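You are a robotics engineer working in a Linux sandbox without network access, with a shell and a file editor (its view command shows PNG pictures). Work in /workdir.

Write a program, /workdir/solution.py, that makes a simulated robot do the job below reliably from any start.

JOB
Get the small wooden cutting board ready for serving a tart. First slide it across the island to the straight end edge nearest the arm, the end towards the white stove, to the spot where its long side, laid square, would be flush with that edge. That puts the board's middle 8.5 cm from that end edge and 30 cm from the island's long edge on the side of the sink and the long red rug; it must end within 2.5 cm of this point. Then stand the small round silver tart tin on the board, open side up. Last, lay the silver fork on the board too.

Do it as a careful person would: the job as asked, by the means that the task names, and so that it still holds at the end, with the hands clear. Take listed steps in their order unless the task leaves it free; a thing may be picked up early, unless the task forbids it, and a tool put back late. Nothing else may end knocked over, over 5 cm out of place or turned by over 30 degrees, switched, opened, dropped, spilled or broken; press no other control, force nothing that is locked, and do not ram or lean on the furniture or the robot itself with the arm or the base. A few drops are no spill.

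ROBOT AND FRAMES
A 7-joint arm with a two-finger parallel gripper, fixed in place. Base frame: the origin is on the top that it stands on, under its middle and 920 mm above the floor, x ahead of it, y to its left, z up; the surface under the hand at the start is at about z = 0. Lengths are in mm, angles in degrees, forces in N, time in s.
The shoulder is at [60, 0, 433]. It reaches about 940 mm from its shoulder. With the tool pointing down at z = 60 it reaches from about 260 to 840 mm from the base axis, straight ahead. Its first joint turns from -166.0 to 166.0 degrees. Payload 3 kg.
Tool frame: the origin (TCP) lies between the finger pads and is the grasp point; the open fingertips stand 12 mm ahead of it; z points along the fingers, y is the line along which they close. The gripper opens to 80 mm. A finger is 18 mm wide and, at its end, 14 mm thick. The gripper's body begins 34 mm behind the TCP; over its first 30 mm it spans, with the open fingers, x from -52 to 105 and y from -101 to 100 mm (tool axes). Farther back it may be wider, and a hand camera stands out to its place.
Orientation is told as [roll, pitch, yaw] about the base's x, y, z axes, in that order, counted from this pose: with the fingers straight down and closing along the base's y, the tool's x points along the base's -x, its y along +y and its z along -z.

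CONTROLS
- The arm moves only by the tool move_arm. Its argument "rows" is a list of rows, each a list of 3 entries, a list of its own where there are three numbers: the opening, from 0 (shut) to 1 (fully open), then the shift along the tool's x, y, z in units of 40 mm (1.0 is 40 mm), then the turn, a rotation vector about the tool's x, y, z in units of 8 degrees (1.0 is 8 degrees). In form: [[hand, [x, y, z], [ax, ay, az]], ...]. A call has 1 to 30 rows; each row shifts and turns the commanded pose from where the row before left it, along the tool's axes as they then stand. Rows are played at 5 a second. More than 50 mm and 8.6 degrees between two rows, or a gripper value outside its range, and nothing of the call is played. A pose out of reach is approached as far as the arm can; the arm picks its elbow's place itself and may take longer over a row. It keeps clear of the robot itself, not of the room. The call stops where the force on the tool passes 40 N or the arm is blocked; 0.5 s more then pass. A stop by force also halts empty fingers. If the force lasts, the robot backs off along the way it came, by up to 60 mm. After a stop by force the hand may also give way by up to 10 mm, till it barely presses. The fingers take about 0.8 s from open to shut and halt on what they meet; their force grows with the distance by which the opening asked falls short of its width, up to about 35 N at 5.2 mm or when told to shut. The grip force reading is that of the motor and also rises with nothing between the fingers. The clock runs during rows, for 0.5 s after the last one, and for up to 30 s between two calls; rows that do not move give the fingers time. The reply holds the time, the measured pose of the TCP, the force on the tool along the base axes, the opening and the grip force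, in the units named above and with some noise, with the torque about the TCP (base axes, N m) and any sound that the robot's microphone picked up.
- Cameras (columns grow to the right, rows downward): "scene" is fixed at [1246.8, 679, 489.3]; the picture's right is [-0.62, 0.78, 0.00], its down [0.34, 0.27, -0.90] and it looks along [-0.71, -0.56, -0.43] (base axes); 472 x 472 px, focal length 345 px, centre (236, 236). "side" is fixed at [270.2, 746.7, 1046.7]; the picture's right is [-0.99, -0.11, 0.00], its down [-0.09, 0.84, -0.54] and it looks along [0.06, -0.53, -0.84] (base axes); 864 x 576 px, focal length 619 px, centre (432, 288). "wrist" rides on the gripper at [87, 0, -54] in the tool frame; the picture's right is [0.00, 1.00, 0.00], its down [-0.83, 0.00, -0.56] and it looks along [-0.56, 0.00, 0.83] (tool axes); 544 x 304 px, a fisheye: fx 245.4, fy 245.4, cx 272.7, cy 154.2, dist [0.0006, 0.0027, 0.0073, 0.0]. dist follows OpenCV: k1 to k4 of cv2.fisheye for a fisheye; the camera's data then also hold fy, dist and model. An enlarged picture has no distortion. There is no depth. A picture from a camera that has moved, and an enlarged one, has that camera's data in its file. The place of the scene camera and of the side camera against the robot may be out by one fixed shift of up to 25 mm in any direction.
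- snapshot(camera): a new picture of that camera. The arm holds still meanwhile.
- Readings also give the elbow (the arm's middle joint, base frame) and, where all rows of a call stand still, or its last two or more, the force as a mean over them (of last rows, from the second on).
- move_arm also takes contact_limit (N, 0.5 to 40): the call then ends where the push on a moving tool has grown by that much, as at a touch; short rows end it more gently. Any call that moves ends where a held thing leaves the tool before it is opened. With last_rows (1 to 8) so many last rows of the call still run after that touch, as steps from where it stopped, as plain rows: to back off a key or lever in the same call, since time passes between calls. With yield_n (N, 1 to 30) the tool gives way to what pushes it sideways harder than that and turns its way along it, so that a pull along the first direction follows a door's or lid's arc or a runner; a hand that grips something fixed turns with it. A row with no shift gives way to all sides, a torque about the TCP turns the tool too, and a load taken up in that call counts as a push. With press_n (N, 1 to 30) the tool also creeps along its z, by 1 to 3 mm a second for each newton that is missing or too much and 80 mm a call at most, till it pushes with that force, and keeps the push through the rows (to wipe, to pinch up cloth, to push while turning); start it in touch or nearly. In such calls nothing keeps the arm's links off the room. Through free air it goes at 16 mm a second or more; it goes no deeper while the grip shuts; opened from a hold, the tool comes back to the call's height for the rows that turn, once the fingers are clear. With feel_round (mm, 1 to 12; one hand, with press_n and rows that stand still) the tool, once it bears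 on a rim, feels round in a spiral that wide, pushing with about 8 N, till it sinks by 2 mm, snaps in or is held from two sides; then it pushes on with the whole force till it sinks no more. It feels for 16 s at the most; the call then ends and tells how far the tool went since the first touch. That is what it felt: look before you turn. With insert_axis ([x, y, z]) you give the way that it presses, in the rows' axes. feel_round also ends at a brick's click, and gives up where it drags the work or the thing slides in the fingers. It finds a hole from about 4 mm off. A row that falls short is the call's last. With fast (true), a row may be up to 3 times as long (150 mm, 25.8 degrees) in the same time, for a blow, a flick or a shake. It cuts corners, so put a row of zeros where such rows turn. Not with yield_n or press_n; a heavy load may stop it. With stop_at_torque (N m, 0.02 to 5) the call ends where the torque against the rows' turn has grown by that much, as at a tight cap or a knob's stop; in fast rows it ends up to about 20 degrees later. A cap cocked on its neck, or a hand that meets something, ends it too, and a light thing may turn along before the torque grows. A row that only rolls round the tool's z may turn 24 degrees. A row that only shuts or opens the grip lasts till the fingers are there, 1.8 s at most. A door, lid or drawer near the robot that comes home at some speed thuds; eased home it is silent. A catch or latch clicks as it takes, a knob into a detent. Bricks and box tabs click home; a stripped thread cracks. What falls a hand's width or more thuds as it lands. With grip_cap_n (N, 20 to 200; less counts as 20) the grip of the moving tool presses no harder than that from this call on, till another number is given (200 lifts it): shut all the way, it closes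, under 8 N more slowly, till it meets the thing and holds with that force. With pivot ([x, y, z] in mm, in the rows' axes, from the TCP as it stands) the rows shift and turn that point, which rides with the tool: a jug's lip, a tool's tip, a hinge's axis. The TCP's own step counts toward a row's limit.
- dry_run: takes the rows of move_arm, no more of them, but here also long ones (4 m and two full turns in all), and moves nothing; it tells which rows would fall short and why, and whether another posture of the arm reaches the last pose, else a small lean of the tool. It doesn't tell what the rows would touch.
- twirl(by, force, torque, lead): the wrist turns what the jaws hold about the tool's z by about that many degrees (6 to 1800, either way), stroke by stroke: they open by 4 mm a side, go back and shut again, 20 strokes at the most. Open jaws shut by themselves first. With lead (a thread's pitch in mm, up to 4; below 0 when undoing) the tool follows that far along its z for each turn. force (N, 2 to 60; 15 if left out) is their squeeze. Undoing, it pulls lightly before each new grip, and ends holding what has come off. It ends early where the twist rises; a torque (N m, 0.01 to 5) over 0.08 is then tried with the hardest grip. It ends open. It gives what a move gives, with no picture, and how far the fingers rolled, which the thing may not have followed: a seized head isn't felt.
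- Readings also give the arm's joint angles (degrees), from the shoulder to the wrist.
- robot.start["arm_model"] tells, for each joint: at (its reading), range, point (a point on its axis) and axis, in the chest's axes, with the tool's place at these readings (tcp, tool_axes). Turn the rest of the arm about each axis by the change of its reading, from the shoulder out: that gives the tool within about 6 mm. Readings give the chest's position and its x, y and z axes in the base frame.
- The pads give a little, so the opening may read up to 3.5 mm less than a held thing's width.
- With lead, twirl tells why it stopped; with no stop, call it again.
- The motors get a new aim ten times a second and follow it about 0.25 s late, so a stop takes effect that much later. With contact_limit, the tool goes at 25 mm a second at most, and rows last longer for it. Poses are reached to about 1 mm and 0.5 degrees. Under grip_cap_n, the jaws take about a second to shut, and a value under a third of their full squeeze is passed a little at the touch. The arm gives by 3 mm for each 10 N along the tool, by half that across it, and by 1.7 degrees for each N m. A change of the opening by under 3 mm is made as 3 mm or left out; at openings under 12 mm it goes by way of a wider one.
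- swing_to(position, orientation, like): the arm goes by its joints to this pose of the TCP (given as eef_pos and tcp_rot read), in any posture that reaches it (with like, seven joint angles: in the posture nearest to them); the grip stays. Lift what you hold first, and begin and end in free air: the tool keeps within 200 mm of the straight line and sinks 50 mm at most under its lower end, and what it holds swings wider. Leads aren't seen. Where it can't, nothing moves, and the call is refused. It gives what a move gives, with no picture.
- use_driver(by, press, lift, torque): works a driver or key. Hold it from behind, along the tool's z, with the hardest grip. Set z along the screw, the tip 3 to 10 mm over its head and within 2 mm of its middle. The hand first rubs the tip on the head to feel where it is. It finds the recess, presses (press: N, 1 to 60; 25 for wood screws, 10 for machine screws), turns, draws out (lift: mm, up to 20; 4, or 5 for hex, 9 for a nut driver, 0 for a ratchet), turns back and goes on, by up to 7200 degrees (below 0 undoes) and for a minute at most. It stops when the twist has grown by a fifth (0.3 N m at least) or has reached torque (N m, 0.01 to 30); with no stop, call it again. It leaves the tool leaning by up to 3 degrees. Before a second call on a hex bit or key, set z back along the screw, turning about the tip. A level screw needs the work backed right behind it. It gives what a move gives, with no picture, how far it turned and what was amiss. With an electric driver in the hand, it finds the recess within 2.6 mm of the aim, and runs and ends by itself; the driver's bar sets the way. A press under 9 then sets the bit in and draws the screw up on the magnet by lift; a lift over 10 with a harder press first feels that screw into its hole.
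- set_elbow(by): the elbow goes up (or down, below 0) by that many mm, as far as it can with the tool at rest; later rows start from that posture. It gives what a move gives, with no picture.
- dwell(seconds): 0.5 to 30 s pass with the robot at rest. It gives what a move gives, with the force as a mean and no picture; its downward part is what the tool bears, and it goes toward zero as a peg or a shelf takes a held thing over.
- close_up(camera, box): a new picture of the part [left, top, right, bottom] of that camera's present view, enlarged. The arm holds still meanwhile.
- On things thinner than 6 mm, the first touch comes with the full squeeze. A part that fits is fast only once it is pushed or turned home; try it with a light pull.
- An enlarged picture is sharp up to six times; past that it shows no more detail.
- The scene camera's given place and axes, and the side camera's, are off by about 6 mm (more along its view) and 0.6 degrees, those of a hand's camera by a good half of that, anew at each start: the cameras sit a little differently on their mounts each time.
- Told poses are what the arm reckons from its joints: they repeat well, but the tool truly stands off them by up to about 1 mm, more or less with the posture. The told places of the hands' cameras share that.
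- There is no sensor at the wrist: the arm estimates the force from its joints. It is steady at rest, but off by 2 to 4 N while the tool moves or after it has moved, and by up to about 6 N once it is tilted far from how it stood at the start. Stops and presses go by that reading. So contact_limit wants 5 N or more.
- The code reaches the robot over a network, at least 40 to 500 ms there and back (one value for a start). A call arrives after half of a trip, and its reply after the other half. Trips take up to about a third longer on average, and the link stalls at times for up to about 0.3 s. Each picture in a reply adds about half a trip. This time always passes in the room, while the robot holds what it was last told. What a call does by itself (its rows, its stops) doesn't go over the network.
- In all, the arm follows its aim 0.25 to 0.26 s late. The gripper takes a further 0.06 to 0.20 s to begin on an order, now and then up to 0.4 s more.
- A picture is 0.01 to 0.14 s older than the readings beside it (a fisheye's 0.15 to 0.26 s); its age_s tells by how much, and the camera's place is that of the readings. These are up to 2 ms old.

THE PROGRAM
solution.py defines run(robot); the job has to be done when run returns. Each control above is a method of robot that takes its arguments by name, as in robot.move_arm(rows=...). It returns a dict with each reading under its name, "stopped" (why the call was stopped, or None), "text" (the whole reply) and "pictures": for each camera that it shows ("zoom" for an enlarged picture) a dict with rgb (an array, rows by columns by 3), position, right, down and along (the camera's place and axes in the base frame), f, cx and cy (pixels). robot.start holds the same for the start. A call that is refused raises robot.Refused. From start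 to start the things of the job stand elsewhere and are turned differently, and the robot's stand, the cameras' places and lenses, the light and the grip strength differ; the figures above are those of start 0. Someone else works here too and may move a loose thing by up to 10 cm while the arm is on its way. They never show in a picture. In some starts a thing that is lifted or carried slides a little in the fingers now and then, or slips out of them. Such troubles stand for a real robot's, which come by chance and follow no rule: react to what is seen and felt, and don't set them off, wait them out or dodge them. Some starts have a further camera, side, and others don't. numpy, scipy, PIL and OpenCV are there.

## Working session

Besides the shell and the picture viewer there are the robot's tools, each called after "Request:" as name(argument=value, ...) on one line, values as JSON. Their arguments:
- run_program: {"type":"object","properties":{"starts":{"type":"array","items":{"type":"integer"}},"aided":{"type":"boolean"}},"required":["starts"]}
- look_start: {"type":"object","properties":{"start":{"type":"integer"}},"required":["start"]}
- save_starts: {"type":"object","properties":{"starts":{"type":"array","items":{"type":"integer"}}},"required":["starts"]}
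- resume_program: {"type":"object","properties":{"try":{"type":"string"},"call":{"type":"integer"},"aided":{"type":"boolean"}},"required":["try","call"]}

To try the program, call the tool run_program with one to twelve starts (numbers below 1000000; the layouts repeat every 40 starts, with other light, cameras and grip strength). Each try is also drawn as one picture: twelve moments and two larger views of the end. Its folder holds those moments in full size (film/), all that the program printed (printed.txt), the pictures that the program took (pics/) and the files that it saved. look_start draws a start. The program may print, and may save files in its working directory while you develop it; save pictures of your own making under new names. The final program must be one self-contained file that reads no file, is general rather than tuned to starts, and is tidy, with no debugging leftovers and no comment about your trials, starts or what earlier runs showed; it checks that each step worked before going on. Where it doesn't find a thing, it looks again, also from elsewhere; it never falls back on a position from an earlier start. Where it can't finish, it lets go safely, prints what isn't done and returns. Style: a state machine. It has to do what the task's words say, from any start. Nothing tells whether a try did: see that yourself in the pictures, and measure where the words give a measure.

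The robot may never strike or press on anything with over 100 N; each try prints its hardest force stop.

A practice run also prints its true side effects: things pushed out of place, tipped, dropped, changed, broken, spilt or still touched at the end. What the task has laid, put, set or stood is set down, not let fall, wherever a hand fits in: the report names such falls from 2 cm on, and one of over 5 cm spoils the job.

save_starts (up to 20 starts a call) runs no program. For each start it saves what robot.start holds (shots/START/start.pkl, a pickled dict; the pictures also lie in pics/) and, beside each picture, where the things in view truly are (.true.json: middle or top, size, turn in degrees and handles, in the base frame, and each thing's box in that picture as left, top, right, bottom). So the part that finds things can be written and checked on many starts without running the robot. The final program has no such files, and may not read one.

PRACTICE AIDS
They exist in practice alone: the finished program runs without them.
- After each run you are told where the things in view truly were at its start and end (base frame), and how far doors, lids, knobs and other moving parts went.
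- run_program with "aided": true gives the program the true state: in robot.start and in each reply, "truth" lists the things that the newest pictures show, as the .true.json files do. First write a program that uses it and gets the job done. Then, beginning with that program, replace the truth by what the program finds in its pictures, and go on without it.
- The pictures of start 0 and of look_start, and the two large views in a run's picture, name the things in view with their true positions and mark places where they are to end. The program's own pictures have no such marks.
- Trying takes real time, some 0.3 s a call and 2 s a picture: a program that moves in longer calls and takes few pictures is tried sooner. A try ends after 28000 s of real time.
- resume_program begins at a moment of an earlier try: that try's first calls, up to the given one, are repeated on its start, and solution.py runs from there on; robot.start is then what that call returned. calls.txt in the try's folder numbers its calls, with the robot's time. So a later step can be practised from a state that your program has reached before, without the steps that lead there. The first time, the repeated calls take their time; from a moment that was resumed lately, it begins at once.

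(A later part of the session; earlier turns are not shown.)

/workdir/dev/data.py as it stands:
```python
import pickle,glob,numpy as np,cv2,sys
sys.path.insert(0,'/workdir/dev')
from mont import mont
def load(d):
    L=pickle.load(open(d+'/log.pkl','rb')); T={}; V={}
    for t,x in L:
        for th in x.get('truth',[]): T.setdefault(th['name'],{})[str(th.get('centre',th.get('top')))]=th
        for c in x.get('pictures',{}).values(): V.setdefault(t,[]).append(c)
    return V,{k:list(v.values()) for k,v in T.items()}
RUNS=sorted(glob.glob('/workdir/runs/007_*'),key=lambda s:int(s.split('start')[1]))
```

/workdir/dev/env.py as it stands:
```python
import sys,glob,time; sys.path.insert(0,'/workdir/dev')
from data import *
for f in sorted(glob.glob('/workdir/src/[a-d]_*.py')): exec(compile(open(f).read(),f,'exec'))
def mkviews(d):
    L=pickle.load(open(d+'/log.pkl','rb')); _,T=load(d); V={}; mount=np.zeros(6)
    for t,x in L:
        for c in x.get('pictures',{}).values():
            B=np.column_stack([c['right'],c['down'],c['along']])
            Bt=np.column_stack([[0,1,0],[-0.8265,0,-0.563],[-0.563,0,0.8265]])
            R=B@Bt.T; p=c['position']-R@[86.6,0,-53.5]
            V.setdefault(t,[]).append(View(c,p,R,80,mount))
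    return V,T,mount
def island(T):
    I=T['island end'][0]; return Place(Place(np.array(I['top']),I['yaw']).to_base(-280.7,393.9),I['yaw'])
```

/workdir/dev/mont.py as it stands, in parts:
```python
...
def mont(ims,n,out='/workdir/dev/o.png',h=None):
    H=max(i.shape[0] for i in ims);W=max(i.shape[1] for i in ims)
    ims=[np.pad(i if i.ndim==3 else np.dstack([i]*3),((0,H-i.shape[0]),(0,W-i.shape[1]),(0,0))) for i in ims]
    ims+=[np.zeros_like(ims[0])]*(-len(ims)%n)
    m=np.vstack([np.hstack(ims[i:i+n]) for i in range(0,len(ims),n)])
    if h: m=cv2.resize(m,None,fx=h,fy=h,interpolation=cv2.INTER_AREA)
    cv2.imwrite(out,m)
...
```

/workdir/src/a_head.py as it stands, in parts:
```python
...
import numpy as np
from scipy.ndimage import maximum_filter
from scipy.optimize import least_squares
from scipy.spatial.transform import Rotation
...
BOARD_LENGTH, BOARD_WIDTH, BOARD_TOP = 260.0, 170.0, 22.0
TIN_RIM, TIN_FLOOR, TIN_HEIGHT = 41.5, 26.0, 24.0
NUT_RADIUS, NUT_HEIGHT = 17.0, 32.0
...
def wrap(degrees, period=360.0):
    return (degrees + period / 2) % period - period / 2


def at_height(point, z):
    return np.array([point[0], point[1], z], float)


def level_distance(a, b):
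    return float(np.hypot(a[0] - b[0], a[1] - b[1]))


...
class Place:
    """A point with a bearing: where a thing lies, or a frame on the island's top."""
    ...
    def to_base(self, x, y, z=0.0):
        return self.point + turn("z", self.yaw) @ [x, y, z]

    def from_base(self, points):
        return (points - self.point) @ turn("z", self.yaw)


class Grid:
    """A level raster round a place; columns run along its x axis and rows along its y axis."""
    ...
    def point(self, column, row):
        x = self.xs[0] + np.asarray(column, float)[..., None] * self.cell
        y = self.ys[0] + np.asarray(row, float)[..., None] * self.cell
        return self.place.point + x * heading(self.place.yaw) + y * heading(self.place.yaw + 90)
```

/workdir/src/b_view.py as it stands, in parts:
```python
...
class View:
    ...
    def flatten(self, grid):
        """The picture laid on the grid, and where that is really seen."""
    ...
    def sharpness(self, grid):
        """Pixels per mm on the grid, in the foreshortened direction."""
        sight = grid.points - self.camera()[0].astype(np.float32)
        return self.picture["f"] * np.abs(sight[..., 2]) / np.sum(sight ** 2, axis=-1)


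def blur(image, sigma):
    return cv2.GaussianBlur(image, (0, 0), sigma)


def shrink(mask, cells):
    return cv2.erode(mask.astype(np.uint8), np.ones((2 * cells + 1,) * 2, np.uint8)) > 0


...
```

View /workdir/dev/o.png

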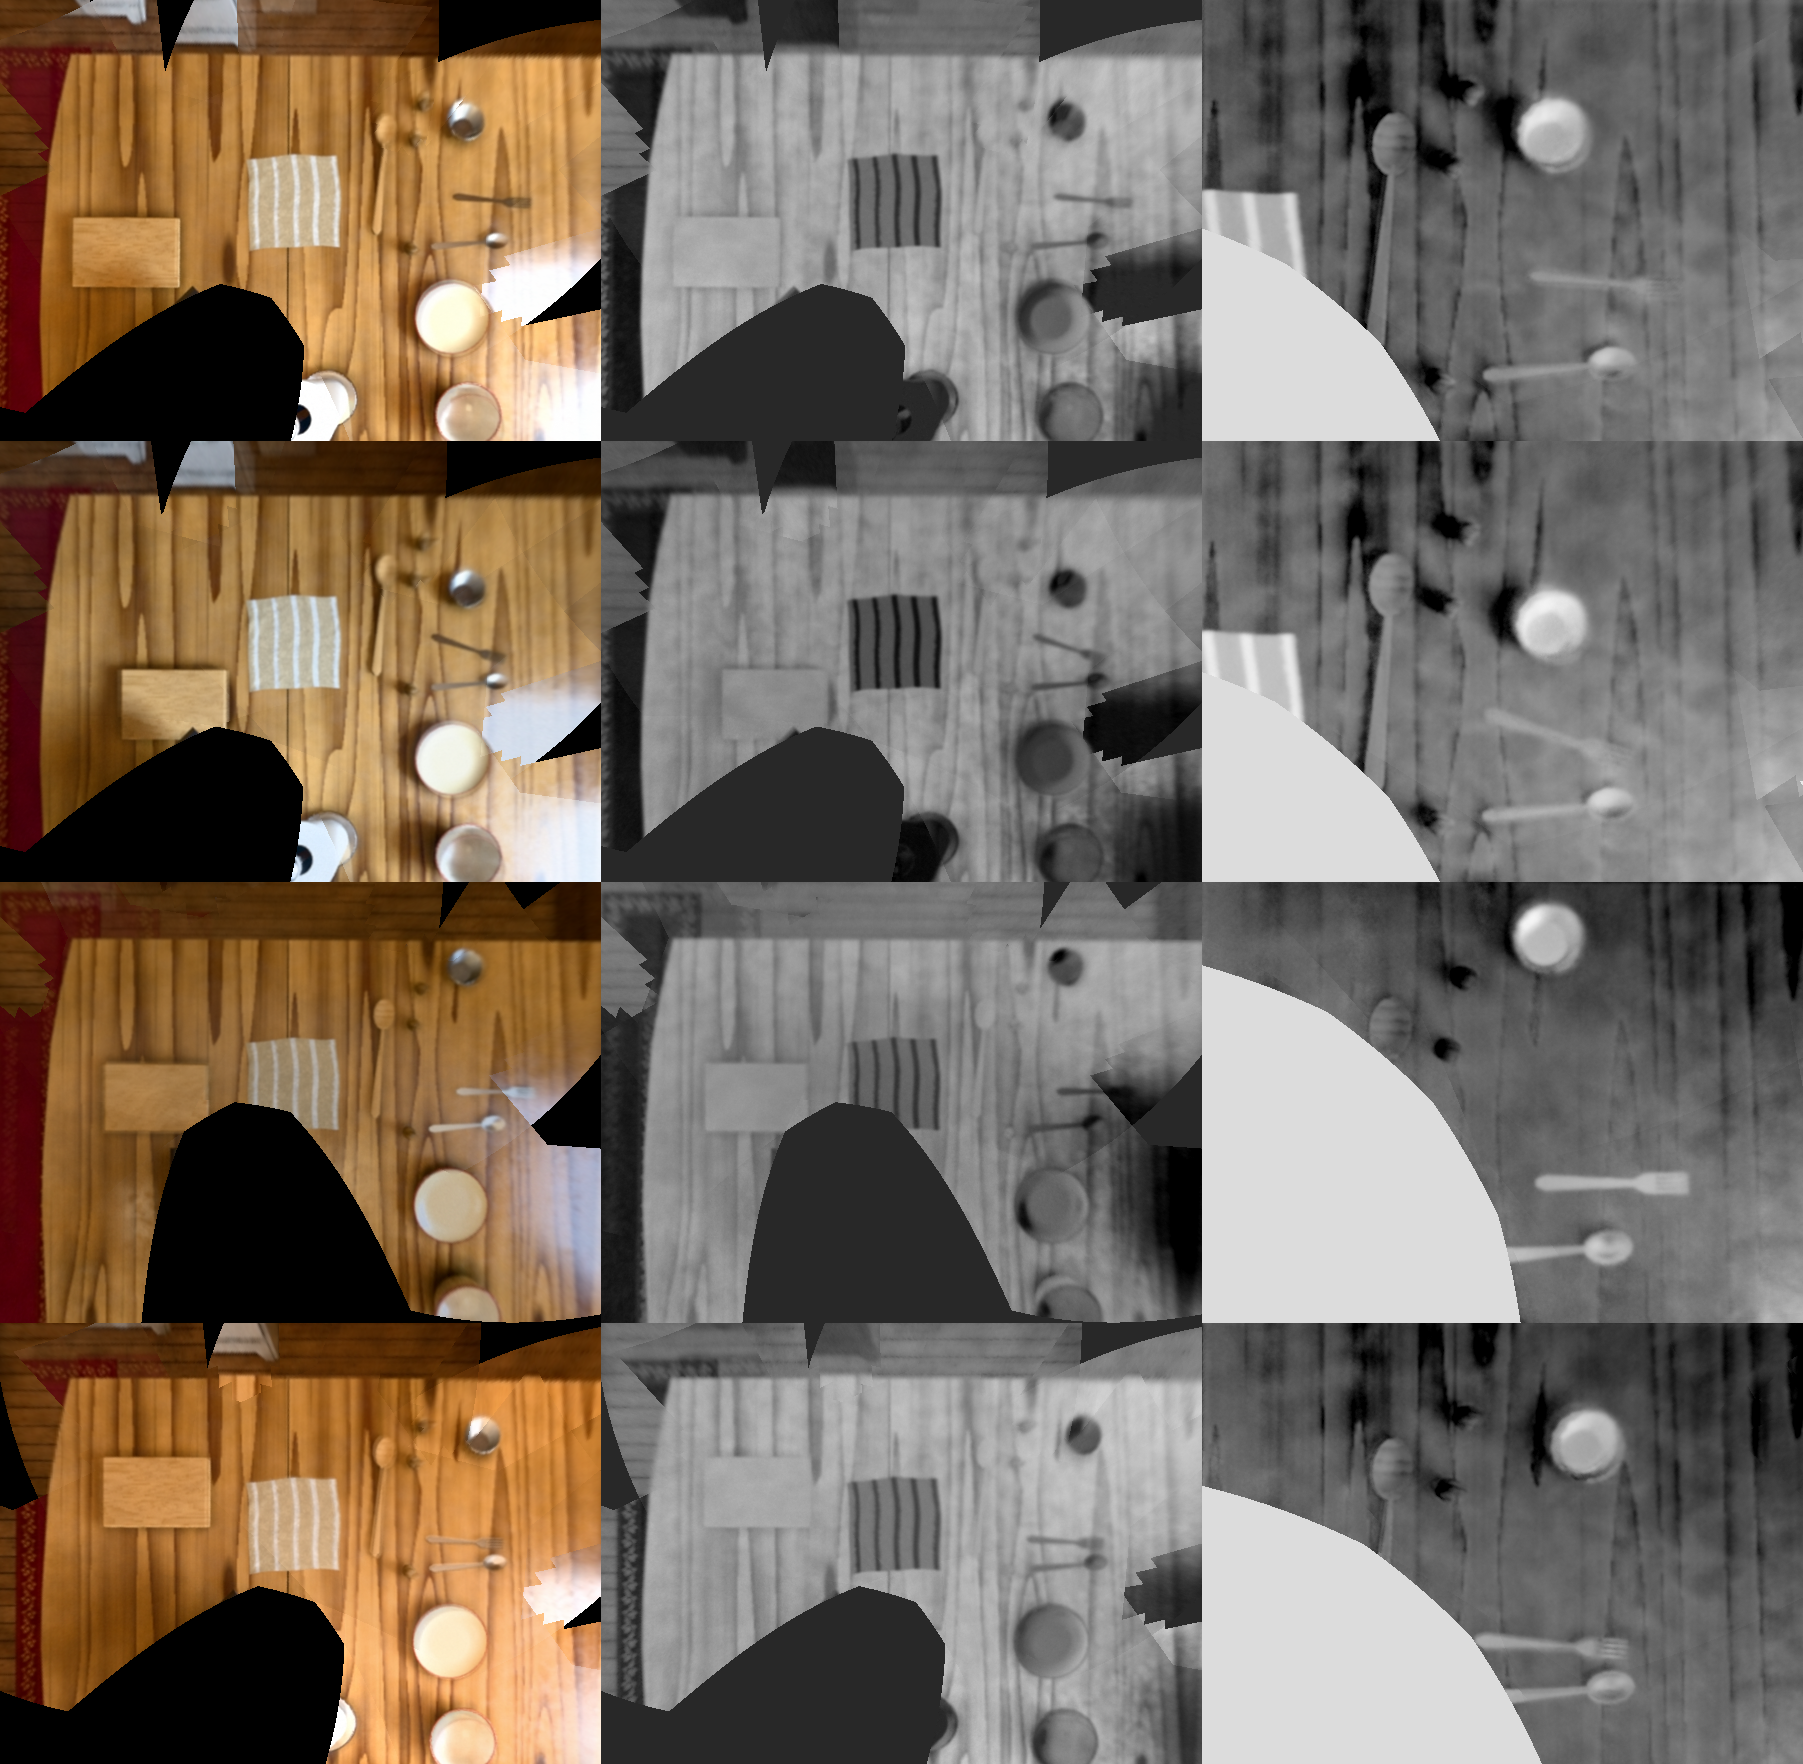

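```bash
cd /workdir; sed -i 's/^from scipy.ndimage import maximum_filter/from scipy import fft\nfrom scipy.ndimage import map_coordinates, maximum_filter/; s/import least_squares/import least_squares, minimize/' src/a_head.py
cat > src/c_find.py <<'E'

# ---------------------------------------------------------------------------- outlines

@dataclass
class Outline:
    """Points on a thing's edges with their outward normals, both as complex numbers."""
    points: np.ndarray
    normals: np.ndarray
    height: float
    period: float   # the turn after which it looks the same; 0 if it is round
    metal: float    # how much it counts that the inside is greyer than the wood outside

    def part(self, keep):
        return Outline(self.points[keep], self.normals[keep], self.height, self.period, self.metal)


def polygon(corners, step):
    """Points and normals along the sides of a polygon that runs anticlockwise."""
    points, normals = [], []
    for a, b in zip(corners, np.roll(corners, -1)):
        count = max(1, round(abs(b - a) / step))
        points += list(a + (b - a) * (np.arange(count) + 0.5) / count)
        normals += [-1j * (b - a) / abs(b - a)] * count
    return np.array(points), np.array(normals)


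def mirrored(half):
    """The whole polygon from its half on the positive side, given from the rear end forwards."""
    half = np.array([complex(*corner) for corner in half])
    return np.concatenate([half.conj(), half[::-1]])


def circle(radius):
    normals = np.exp(2j * np.pi * np.arange(72) / 72)
    return radius * normals, normals


HANDLE = [(-95, 4), (-82, 8.7)]
FORK_HEAD = [(26, 3.2), (43, 12), (95, 12)]
TINES = [(95, 8.6), (53, 8.6), (53, 5.1), (95, 5.1), (95, 1.7), (53, 1.7)]
SPOON_BOWL = [(36, 3.5), (43, 12), (55, 18), (66, 19.5), (78, 18), (89, 12), (95, 1)]

BOARD = Outline(*polygon(mirrored([(-BOARD_LENGTH / 2, BOARD_WIDTH / 2), (BOARD_LENGTH / 2, BOARD_WIDTH / 2)]), 3),
                BOARD_TOP - 1, 180, 0.0)
TIN = Outline(*circle(TIN_RIM), TIN_HEIGHT, 0, 0.6)
TIN_INSIDE = Outline(*circle(TIN_FLOOR), 2, 0, 0.0)
NUT = Outline(*circle(NUT_RADIUS), NUT_HEIGHT / 2, 0, 0.0)
FORK_FROM_AFAR = Outline(*polygon(mirrored(HANDLE + FORK_HEAD), 2), 3, 360, 0.7)
FORK = Outline(*polygon(mirrored(HANDLE + FORK_HEAD + TINES), 1.5), 4, 360, 0.5)
SPOON = Outline(*polygon(mirrored(HANDLE + SPOON_BOWL), 2), 4, 360, 0.5)


def yellowness(flat):
    """High on the island's wood; low on metal, cloth, rug and floor."""
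    return flat[..., 1] - flat[..., 2]


def slope(image, sigma):
    smooth = blur(image, sigma)
    return (cv2.Sobel(smooth, -1, 1, 0) + 1j * cv2.Sobel(smooth, -1, 0, 1)) / 8


def blend(views, grid, measure):
    """The mean over the views of what `measure` makes of each, the sharper views counting more."""
    total, weights = 0.0, np.float32(1e-6)
    for view in views:
        flat, seen = view.flatten(grid)
        weight = shrink(seen, 3) * view.sharpness(grid) ** 3
        if weight.any():
            exposure = 150 / max(np.median(flat[seen][:, 1]), 30)
            total = total + measure(flat * np.float32(exposure)) * weight
            weights = weights + weight
    seen = np.broadcast_to(weights > 1e-5, grid.points.shape[:2])
    return total / weights * seen, seen


class Edges:
    """What several views agree on at one height: the fall of yellowness, and edges of any kind."""

    def __init__(self, views, place, half_x, half_y, cell, height):
        self.grid = Grid(Place(at_height(place.point, height), place.yaw), half_x, half_y, cell)
        fields, self.seen = blend(views, self.grid, self.measure)
        self.fields = np.broadcast_to(fields, (2, *self.seen.shape)).astype(np.complex64)

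    def measure(self, flat):
        wide = max(4.0, 10 / self.grid.cell)
        yellow = slope(yellowness(flat), 1.0)
        slopes = [yellow, 0.6 * slope(flat.mean(axis=-1), 1.0), 0.6 * slope(flat[..., 0] - flat[..., 1], 1.0)]
        energy = sum(np.abs(s) ** 2 for s in slopes)
        lines = sum(s ** 2 for s in slopes) / (energy + blur(energy, wide) + 2.0)
        lines -= blur(lines.real, wide) + 1j * blur(lines.imag, wide)
        energy = np.abs(yellow) ** 2
        return np.stack([yellow / np.sqrt(energy + blur(energy, wide) + 4.0), 1.5 * lines])

    def score(self, outline, place):
        """How well the outline fits at that place: about 0 by chance, up to 1."""
        spin = np.exp(1j * np.radians(place.yaw - self.grid.place.yaw))
        x, y, _ = self.grid.place.from_base(place.point)
        cells = (outline.points * spin + complex(x - self.grid.xs[0], y - self.grid.ys[0])) / self.grid.cell
        fall, lines = (map_coordinates(field, [cells.imag, cells.real], order=1) for field in self.fields)
        facing = (outline.normals * spin).conj()
        return float(np.mean(outline.metal * fall * facing + (1 - outline.metal) * lines * facing ** 2).real)

    def search(self, outline, count=1, apart=30.0, yaws=None, allowed=None):
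        """The best places for the outline, the best first."""
        if yaws is None:
            yaws = np.arange(0, outline.period, 3.0) if outline.period else [0.0]
        rows, columns = self.seen.shape
        margin = int(np.abs(outline.points).max() / self.grid.cell) + 2
        shape = [fft.next_fast_len(max(n, margin) + margin) for n in (rows, columns)]
        spectra = fft.fft2(self.fields, shape)
        best, best_yaw = np.full((rows, columns), -1.0), np.zeros((rows, columns))
        for yaw in yaws:
            spin = np.exp(1j * np.radians(yaw - self.grid.place.yaw))
            cells, normals = outline.points * spin / self.grid.cell, outline.normals * spin
            index = np.round(cells.imag).astype(int), np.round(cells.real).astype(int)
            kernels = np.zeros((2, *shape), np.complex64)
            np.add.at(kernels[0], index, outline.metal * normals / len(cells))
            np.add.at(kernels[1], index, (1 - outline.metal) * normals ** 2 / len(cells))
            fit = fft.ifft2((spectra * fft.fft2(kernels).conj()).sum(axis=0)).real[:rows, :columns]
            best_yaw[fit > best] = yaw
            best = np.maximum(best, fit)
        if allowed is not None:
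            best[~allowed(self.grid.points)] = -1
        peaks = np.argwhere(best == maximum_filter(best, 2 * int(apart / self.grid.cell) + 1))
        peaks = peaks[np.argsort(-best[tuple(peaks.T)])[:count]]
        places = [self.refine(outline, Place(at_height(self.grid.point(c, r), 0), best_yaw[r, c])) for r, c in peaks]
        return sorted(places, key=lambda place: -place.score)

    def refine(self, outline, place):
        def moved(step):
            return Place(place.point + [step[0], step[1], 0], place.yaw + (step[2] if outline.period else 0))

        simplex = np.vstack([np.zeros(3), np.diag([self.grid.cell, self.grid.cell, 1.0])])
        found = minimize(lambda step: -self.score(outline, moved(step)), simplex[0], method="Nelder-Mead",
                         options=dict(initial_simplex=simplex, xatol=0.1, fatol=1e-3))
        best = moved(found.x)
        best.score = -found.fun
        return best

E
cat > dev/t_det.py <<'E'
from env import *
M=pickle.load(open('mounts.pkl','rb'))
def err(p,t,per): return '%5.2f d%5.1f a%6.1f'%(p.score,level_distance(p.point,t['centre']),wrap(p.yaw-t['yaw'],per) if per else 0)
for d in RUNS:
    V,T,m=mkviews(d); m[:]=M[d][int(sys.argv[1])]; I=island(T); t=time.time()
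    C=Place(I.to_base(240,-280),I.yaw); on=lambda P:(I.from_base(P)[...,1]<75)&(I.from_base(P)[...,0]>-330)
    b=Edges(V['ring1'],C,620,420,3,21).search(BOARD,3,allowed=on); B=T['bread board'][0]
    b2=Edges(V['board'][:1],b[0],200,160,1.5,21).search(BOARD,2,yaws=b[0].yaw+np.arange(-9,10,1.5))
    print(d[-7:],'board',[err(p,B,180) for p in b],[err(p,B,180) for p in b2])
    b=Edges(V['ring1'],C,620,420,2.5,24).search(TIN,3,allowed=on); B=T['tart tin'][0]
    b2=Edges(V['tart tinz'][:1],b[0],110,110,.7,24).search(TIN,2)
    ins=Edges(V['tart tinz'][:1],b2[0],50,50,.7,2).refine(TIN_INSIDE,b2[0])
    print('        tin  ',[err(p,B,0) for p in b],[err(p,B,0) for p in b2],err(ins,B,0))
    b=Edges(V['ring1']+V['ring2'],C,620,420,2,3).search(FORK_FROM_AFAR,4,allowed=on); B=T['silver fork'][0]
    print('        fork ',[err(p,B,360) for p in b])
    for n in ('silver fork','silver soup spoon'):
        B=T[n][0]; P=Place(np.array(B['centre'])*[1,1,0],B['yaw'])
        E=Edges(V[n+'z'][:1],P,125,60,.7,4); near=lambda Q:np.linalg.norm(Q[...,:2]-P.point[:2],axis=-1)<20
        ys=P.yaw+np.r_[-9:10:1.5,171:190:1.5]
        f=E.search(FORK,1,yaws=ys,allowed=near)[0]; s=E.search(SPOON,1,yaws=ys,allowed=near)[0]
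        print('           ',n[-5:],'asfork',err(f,B,360),'head %.2f'%E.score(FORK.part(FORK.points.real>30),f),'asspoon',err(s,B,360))
    P=Place(np.array(T['tart tin'][0]['centre']))
    n=Edges(V['ring2']+V['tart tin'],P,220,220,1.5,16).search(NUT,6,apart=20)
    print('        nuts ',['%.2f d%d'%(p.score,min(level_distance(p.point,w['centre']) for w in T['walnut'])) for p in n],round(time.time()-t),flush=True)
E
cd dev; python3 t_det.py 0
```

```text
_start0 board [' 0.62 d  4.2 a  -0.7', ' 0.40 d 68.4 a  -0.0', ' 0.38 d 52.8 a  -0.8'] [' 0.63 d  3.7 a  -0.3', ' 0.41 d 63.4 a  -0.7']
        tin   [' 0.61 d  9.4 a   0.0', ' 0.27 d277.2 a   0.0', ' 0.26 d488.8 a   0.0'] [' 0.93 d  2.4 a   0.0', ' 0.12 d 54.9 a   0.0']  0.90 d  1.6 a   0.0
        fork  [' 0.61 d  3.8 a  -0.6', ' 0.57 d588.1 a -87.0', ' 0.55 d487.3 a -85.9', ' 0.55 d486.4 a  94.6']
             fork asfork  0.70 d  1.3 a  -0.5 head 0.62 asspoon  0.54 d  4.2 a  -0.8
            spoon asfork  0.33 d  0.7 a  -0.6 head 0.07 asspoon  0.76 d  0.6 a  -0.3
        nuts  ['0.45 d5', '0.33 d90', '0.32 d217', '0.30 d91', '0.28 d195', '0.28 d89'] 2
_start1 board [' 0.64 d 11.3 a  -0.0', ' 0.35 d 55.2 a  89.9', ' 0.32 d219.8 a  90.0'] [' 0.48 d  6.1 a   0.1', ' 0.33 d 58.3 a  -0.5']
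        tin   [' 0.64 d 10.0 a   0.0', ' 0.26 d1091.2 a   0.0', ' 0.26 d587.6 a   0.0'] [' 0.91 d  4.5 a   0.0', ' 0.18 d 81.0 a   0.0']  1.03 d  2.9 a   0.0
        fork  [' 0.64 d  3.8 a   0.1', ' 0.59 d521.3 a -88.2', ' 0.57 d424.6 a  93.7', ' 0.56 d372.7 a -85.9']
             fork asfork  0.54 d  2.3 a   0.2 head 0.32 asspoon  0.59 d  2.3 a  -0.2
            spoon asfork  0.35 d  2.4 a  -0.5 head 0.05 asspoon  0.82 d  3.6 a  -0.3
        nuts  ['0.23 d209', '0.23 d175', '0.23 d218', '0.22 d196', '0.22 d145', '0.20 d188'] 2
_start3 board [' 0.53 d  3.0 a  -0.6', ' 0.30 d 63.3 a  89.1', ' 0.29 d 71.4 a  -1.0'] [' 0.61 d  2.3 a  -0.3', ' 0.35 d 37.6 a  -1.4']
        tin   [' 0.62 d  5.9 a   0.0', ' 0.28 d212.9 a   0.0', ' 0.25 d497.8 a   0.0'] [' 0.94 d  2.0 a   0.0', ' 0.14 d 62.1 a   0.0']  0.93 d  1.1 a   0.0
        fork  [' 0.64 d  3.3 a  -0.5', ' 0.59 d529.0 a -73.8', ' 0.57 d428.2 a -72.5', ' 0.56 d378.9 a -72.1']
             fork asfork  0.65 d  2.4 a  -0.3 head 0.54 asspoon  0.56 d  2.3 a  -1.2
            spoon asfork  0.34 d  1.1 a  -0.4 head 0.08 asspoon  0.78 d  0.9 a  -0.1
        nuts  ['0.36 d6', '0.26 d195', '0.26 d219', '0.25 d102', '0.24 d184', '0.24 d139'] 2
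_start4 board [' 0.55 d  4.6 a  -0.0', ' 0.43 d169.2 a  -0.0', ' 0.36 d 46.8 a   0.0'] [' 0.45 d  1.4 a  -0.4', ' 0.39 d 40.0 a   0.0']
        tin   [' 0.68 d  8.5 a   0.0', ' 0.29 d870.6 a   0.0', ' 0.28 d767.7 a   0.0'] [' 0.94 d  2.3 a   0.0', ' 0.14 d133.9 a   0.0']  1.09 d  0.6 a   0.0
        fork  [' 0.62 d  3.1 a  -0.6', ' 0.59 d613.7 a-179.8', ' 0.56 d513.7 a-179.0', ' 0.55 d461.0 a   1.8']
             fork asfork  0.58 d  1.7 a  -1.0 head 0.45 asspoon  0.59 d  1.9 a  -0.7
            spoon asfork  0.37 d  1.1 a   0.1 head 0.03 asspoon  0.90 d  1.4 a  -0.1
        nuts  ['0.51 d8', '0.35 d5', '0.27 d74', '0.25 d80', '0.25 d109', '0.25 d109'] 2
_start5 board [' 0.46 d  6.2 a  -0.7', ' 0.36 d 33.6 a  -0.4', ' 0.33 d223.1 a   1.1'] [' 0.36 d 10.7 a  -0.2', ' 0.31 d 38.0 a   0.1']
        tin   [' 0.68 d 15.3 a   0.0', ' 0.27 d962.1 a   0.0', ' 0.26 d815.1 a   0.0'] [' 0.87 d  5.7 a   0.0', ' 0.23 d 64.7 a   0.0']  1.01 d  4.3 a   0.0
        fork  [' 0.60 d  7.0 a  -0.1', ' 0.55 d452.9 a -89.4', ' 0.54 d503.3 a  90.9', ' 0.53 d402.8 a -90.6']
             fork asfork  0.70 d  3.8 a  -0.1 head 0.57 asspoon  0.61 d  2.8 a  -0.3
            spoon asfork  0.36 d  2.2 a  -0.4 head 0.01 asspoon  0.88 d  4.9 a  -0.5
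        nuts  ['0.41 d4', '0.36 d3', '0.30 d95', '0.28 d109', '0.28 d93', '0.27 d76'] 2
_start7 board [' 0.56 d  5.2 a  -0.7', ' 0.43 d165.0 a  -0.0', ' 0.42 d174.2 a  -0.5'] [' 0.52 d  0.7 a  -0.2', ' 0.40 d 71.5 a  -0.7']
        tin   [' 0.69 d 13.1 a   0.0', ' 0.25 d349.8 a   0.0', ' 0.23 d610.8 a   0.0'] [' 0.95 d  2.5 a   0.0', ' 0.17 d 39.6 a   0.0']  1.13 d  0.7 a   0.0
        fork  [' 0.71 d  3.7 a  -0.2', ' 0.58 d491.9 a-101.1', ' 0.56 d393.9 a  80.5', ' 0.55 d342.2 a -99.1']
             fork asfork  0.84 d  0.4 a  -0.3 head 0.74 asspoon  0.65 d  2.8 a  -0.5
            spoon asfork  0.38 d  0.6 a  -0.3 head 0.03 asspoon  0.94 d  0.4 a  -0.5
        nuts  ['0.50 d4', '0.49 d6', '0.34 d188', '0.33 d218', '0.30 d225', '0.30 d147'] 2
_start8 board [' 0.49 d  9.6 a  -0.4', ' 0.33 d 32.2 a  -0.4', ' 0.27 d225.2 a  90.0'] [' 0.60 d 10.2 a  -0.4', ' 0.48 d 43.6 a  -0.4']
        tin   [' 0.62 d 14.7 a   0.0', ' 0.25 d651.9 a   0.0', ' 0.25 d281.9 a   0.0'] [' 0.92 d  5.6 a   0.0', ' 0.16 d139.8 a   0.0']  1.01 d  4.1 a   0.0
        fork  [' 0.67 d  5.4 a  -0.8', ' 0.59 d511.1 a  54.7', ' 0.56 d410.8 a  56.1', ' 0.56 d361.7 a  56.9']
             fork asfork  0.67 d  5.9 a  -0.7 head 0.53 asspoon  0.60 d  6.8 a  -0.8
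            spoon asfork  0.35 d  3.8 a  -0.4 head 0.04 asspoon  0.85 d  4.2 a  -0.4
        nuts  ['0.34 d9', '0.27 d220', '0.26 d185', '0.25 d223', '0.24 d244', '0.24 d152'] 2
_start9 board [' 0.56 d  9.1 a   0.0', ' 0.34 d 64.8 a -89.9', ' 0.33 d 78.4 a  -0.3'] [' 0.38 d  5.5 a   0.0', ' 0.31 d 60.3 a  -0.1']
        tin   [' 0.68 d 14.3 a   0.0', ' 0.24 d823.4 a   0.0', ' 0.23 d517.0 a   0.0'] [' 0.94 d  4.0 a   0.0', ' 0.14 d 56.5 a   0.0']  0.88 d  1.7 a   0.0
        fork  [' 0.65 d  4.4 a  -0.2', ' 0.57 d 94.7 a  -1.1', ' 0.57 d592.2 a  86.3', ' 0.56 d442.8 a -97.3']
             fork asfork  0.83 d  0.9 a   0.1 head 0.73 asspoon  0.61 d  2.7 a  -0.1
            spoon asfork  0.37 d  1.0 a   0.0 head 0.02 asspoon  0.94 d  1.4 a  -0.1
        nuts  ['0.46 d8', '0.45 d81', '0.32 d215', '0.32 d3', '0.30 d185', '0.29 d189'] 2
start11 board [' 0.60 d  4.6 a   0.0', ' 0.42 d 58.3 a  89.8', ' 0.40 d 63.9 a -89.7'] [' 0.58 d  5.3 a   0.1', ' 0.38 d 63.4 a  -0.0']
        tin   [' 0.69 d  6.1 a   0.0', ' 0.24 d889.4 a   0.0', ' 0.23 d853.8 a   0.0'] [' 0.93 d  0.1 a   0.0', ' 0.15 d 55.6 a   0.0']  1.11 d  1.7 a   0.0
        fork  [' 0.74 d  1.6 a  -0.1', ' 0.58 d 77.0 a-175.2', ' 0.57 d515.9 a -87.6', ' 0.56 d417.6 a -91.0']
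             fork asfork  0.81 d  1.5 a  -0.1 head 0.71 asspoon  0.65 d  0.7 a   0.0
            spoon asfork  0.40 d  0.8 a  -0.2 head 0.06 asspoon  0.91 d  0.9 a  -0.1
        nuts  ['0.37 d219', '0.35 d221', '0.33 d220', '0.31 d3', '0.26 d186', '0.26 d195'] 2
start12 board [' 0.61 d  4.3 a  -0.1', ' 0.33 d 84.3 a  -1.4', ' 0.32 d 97.8 a   1.0'] [' 0.62 d  3.0 a  -0.2', ' 0.45 d 40.4 a  -0.1']
        tin   [' 0.62 d  8.7 a   0.0', ' 0.25 d301.4 a   0.0', ' 0.24 d1012.0 a   0.0'] [' 0.96 d  3.5 a   0.0', ' 0.16 d 65.0 a   0.0']  1.11 d  3.5 a   0.0
        fork  [' 0.60 d  3.0 a   0.2', ' 0.56 d619.7 a  78.4', ' 0.55 d520.7 a-105.5', ' 0.55 d471.9 a-105.0']
             fork asfork  0.75 d  2.2 a   0.3 head 0.66 asspoon  0.62 d  3.2 a   0.3
            spoon asfork  0.35 d  2.6 a   0.1 head 0.04 asspoon  0.86 d  2.4 a  -0.0
        nuts  ['0.46 d4', '0.41 d0', '0.32 d79', '0.31 d72', '0.29 d95', '0.29 d96'] 2
start14 board [' 0.65 d  2.5 a   0.0', ' 0.39 d 38.8 a  -0.2', ' 0.31 d215.6 a -89.2'] [' 0.63 d  0.9 a  -0.1', ' 0.45 d 45.4 a  -0.1']
        tin   [' 0.62 d  7.8 a   0.0', ' 0.26 d671.2 a   0.0', ' 0.25 d185.5 a   0.0'] [' 0.91 d  1.7 a   0.0', ' 0.11 d 40.8 a   0.0']  0.89 d  2.3 a   0.0
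        fork  [' 0.70 d  0.9 a  -0.4', ' 0.56 d480.8 a 101.5', ' 0.56 d438.9 a -78.6', ' 0.52 d390.4 a -79.6']
             fork asfork  0.75 d  2.2 a  -0.0 head 0.64 asspoon  0.61 d  5.2 a  -0.2
            spoon asfork  0.35 d  2.8 a  -0.3 head 0.06 asspoon  0.79 d  3.3 a  -0.1
        nuts  ['0.33 d337', '0.32 d2', '0.28 d330', '0.28 d105', '0.28 d380', '0.27 d284'] 2
start15 board [' 0.68 d  7.0 a  -0.0', ' 0.35 d 63.4 a  89.2', ' 0.30 d497.2 a  -0.0'] [' 0.76 d  1.6 a  -0.1', ' 0.23 d 61.8 a   0.8']
        tin   [' 0.64 d  7.0 a   0.0', ' 0.26 d606.3 a   0.0', ' 0.25 d552.7 a   0.0'] [' 0.94 d  3.4 a   0.0', ' 0.14 d 63.1 a   0.0']  0.99 d  2.0 a   0.0
        fork  [' 0.63 d  3.3 a  -0.1', ' 0.56 d522.2 a  97.5', ' 0.55 d719.7 a  93.3', ' 0.53 d422.5 a -86.6']
             fork asfork  0.56 d  0.4 a   0.3 head 0.34 asspoon  0.61 d  3.4 a  -0.0
            spoon asfork  0.36 d  2.3 a  -0.3 head 0.05 asspoon  0.84 d  1.6 a  -0.0
        nuts  ['0.34 d8', '0.30 d221', '0.26 d88', '0.25 d118', '0.25 d89', '0.25 d3'] 2
```

```bash
cd /workdir/dev; cat > t_v.py <<'E'
from env import *
M=pickle.load(open('mounts.pkl','rb')); ims=[]
def u8(a,k=255,o=0): return np.clip(a*k+o,0,255).astype('u1')[::-1]
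for d in [RUNS[i] for i in (1,3,4,6,7)]:
    V,T,m=mkviews(d); m[:]=M[d][2]; I=island(T); B=T['bread board'][0]
    g=Grid(Place(np.array([*B['centre'][:2],21]),B['yaw']),180,150,1.0)
    ims.append(u8(V['board'][0].flatten(g)[0][...,::-1],1))
    g=Grid(Place(I.to_base(660,-130),I.yaw),180,150,1.0)
    vs=V['ring2']+V['tart tin']
    def lum(f):
        l=np.log(f.mean(-1)+20); return blur(l,1.5)-blur(l,15)
    for v in (V['tart tin'][0],V['ring2'][1]): ims.append(u8(v.flatten(g)[0][...,::-1],1))
    f,_=blend(vs,g,lambda f:np.moveaxis(f,-1,0)); ims.append(u8(np.moveaxis(f,0,-1)[...,::-1],1))
    f,_=blend(vs,g,lambda f:np.abs(slope(np.log(f.mean(-1)+20),2).imag)); ims.append(u8(blur(f,4),255/0.025))
mont(ims,5)
E
python3 t_v.py
```

```text
(no output)
```

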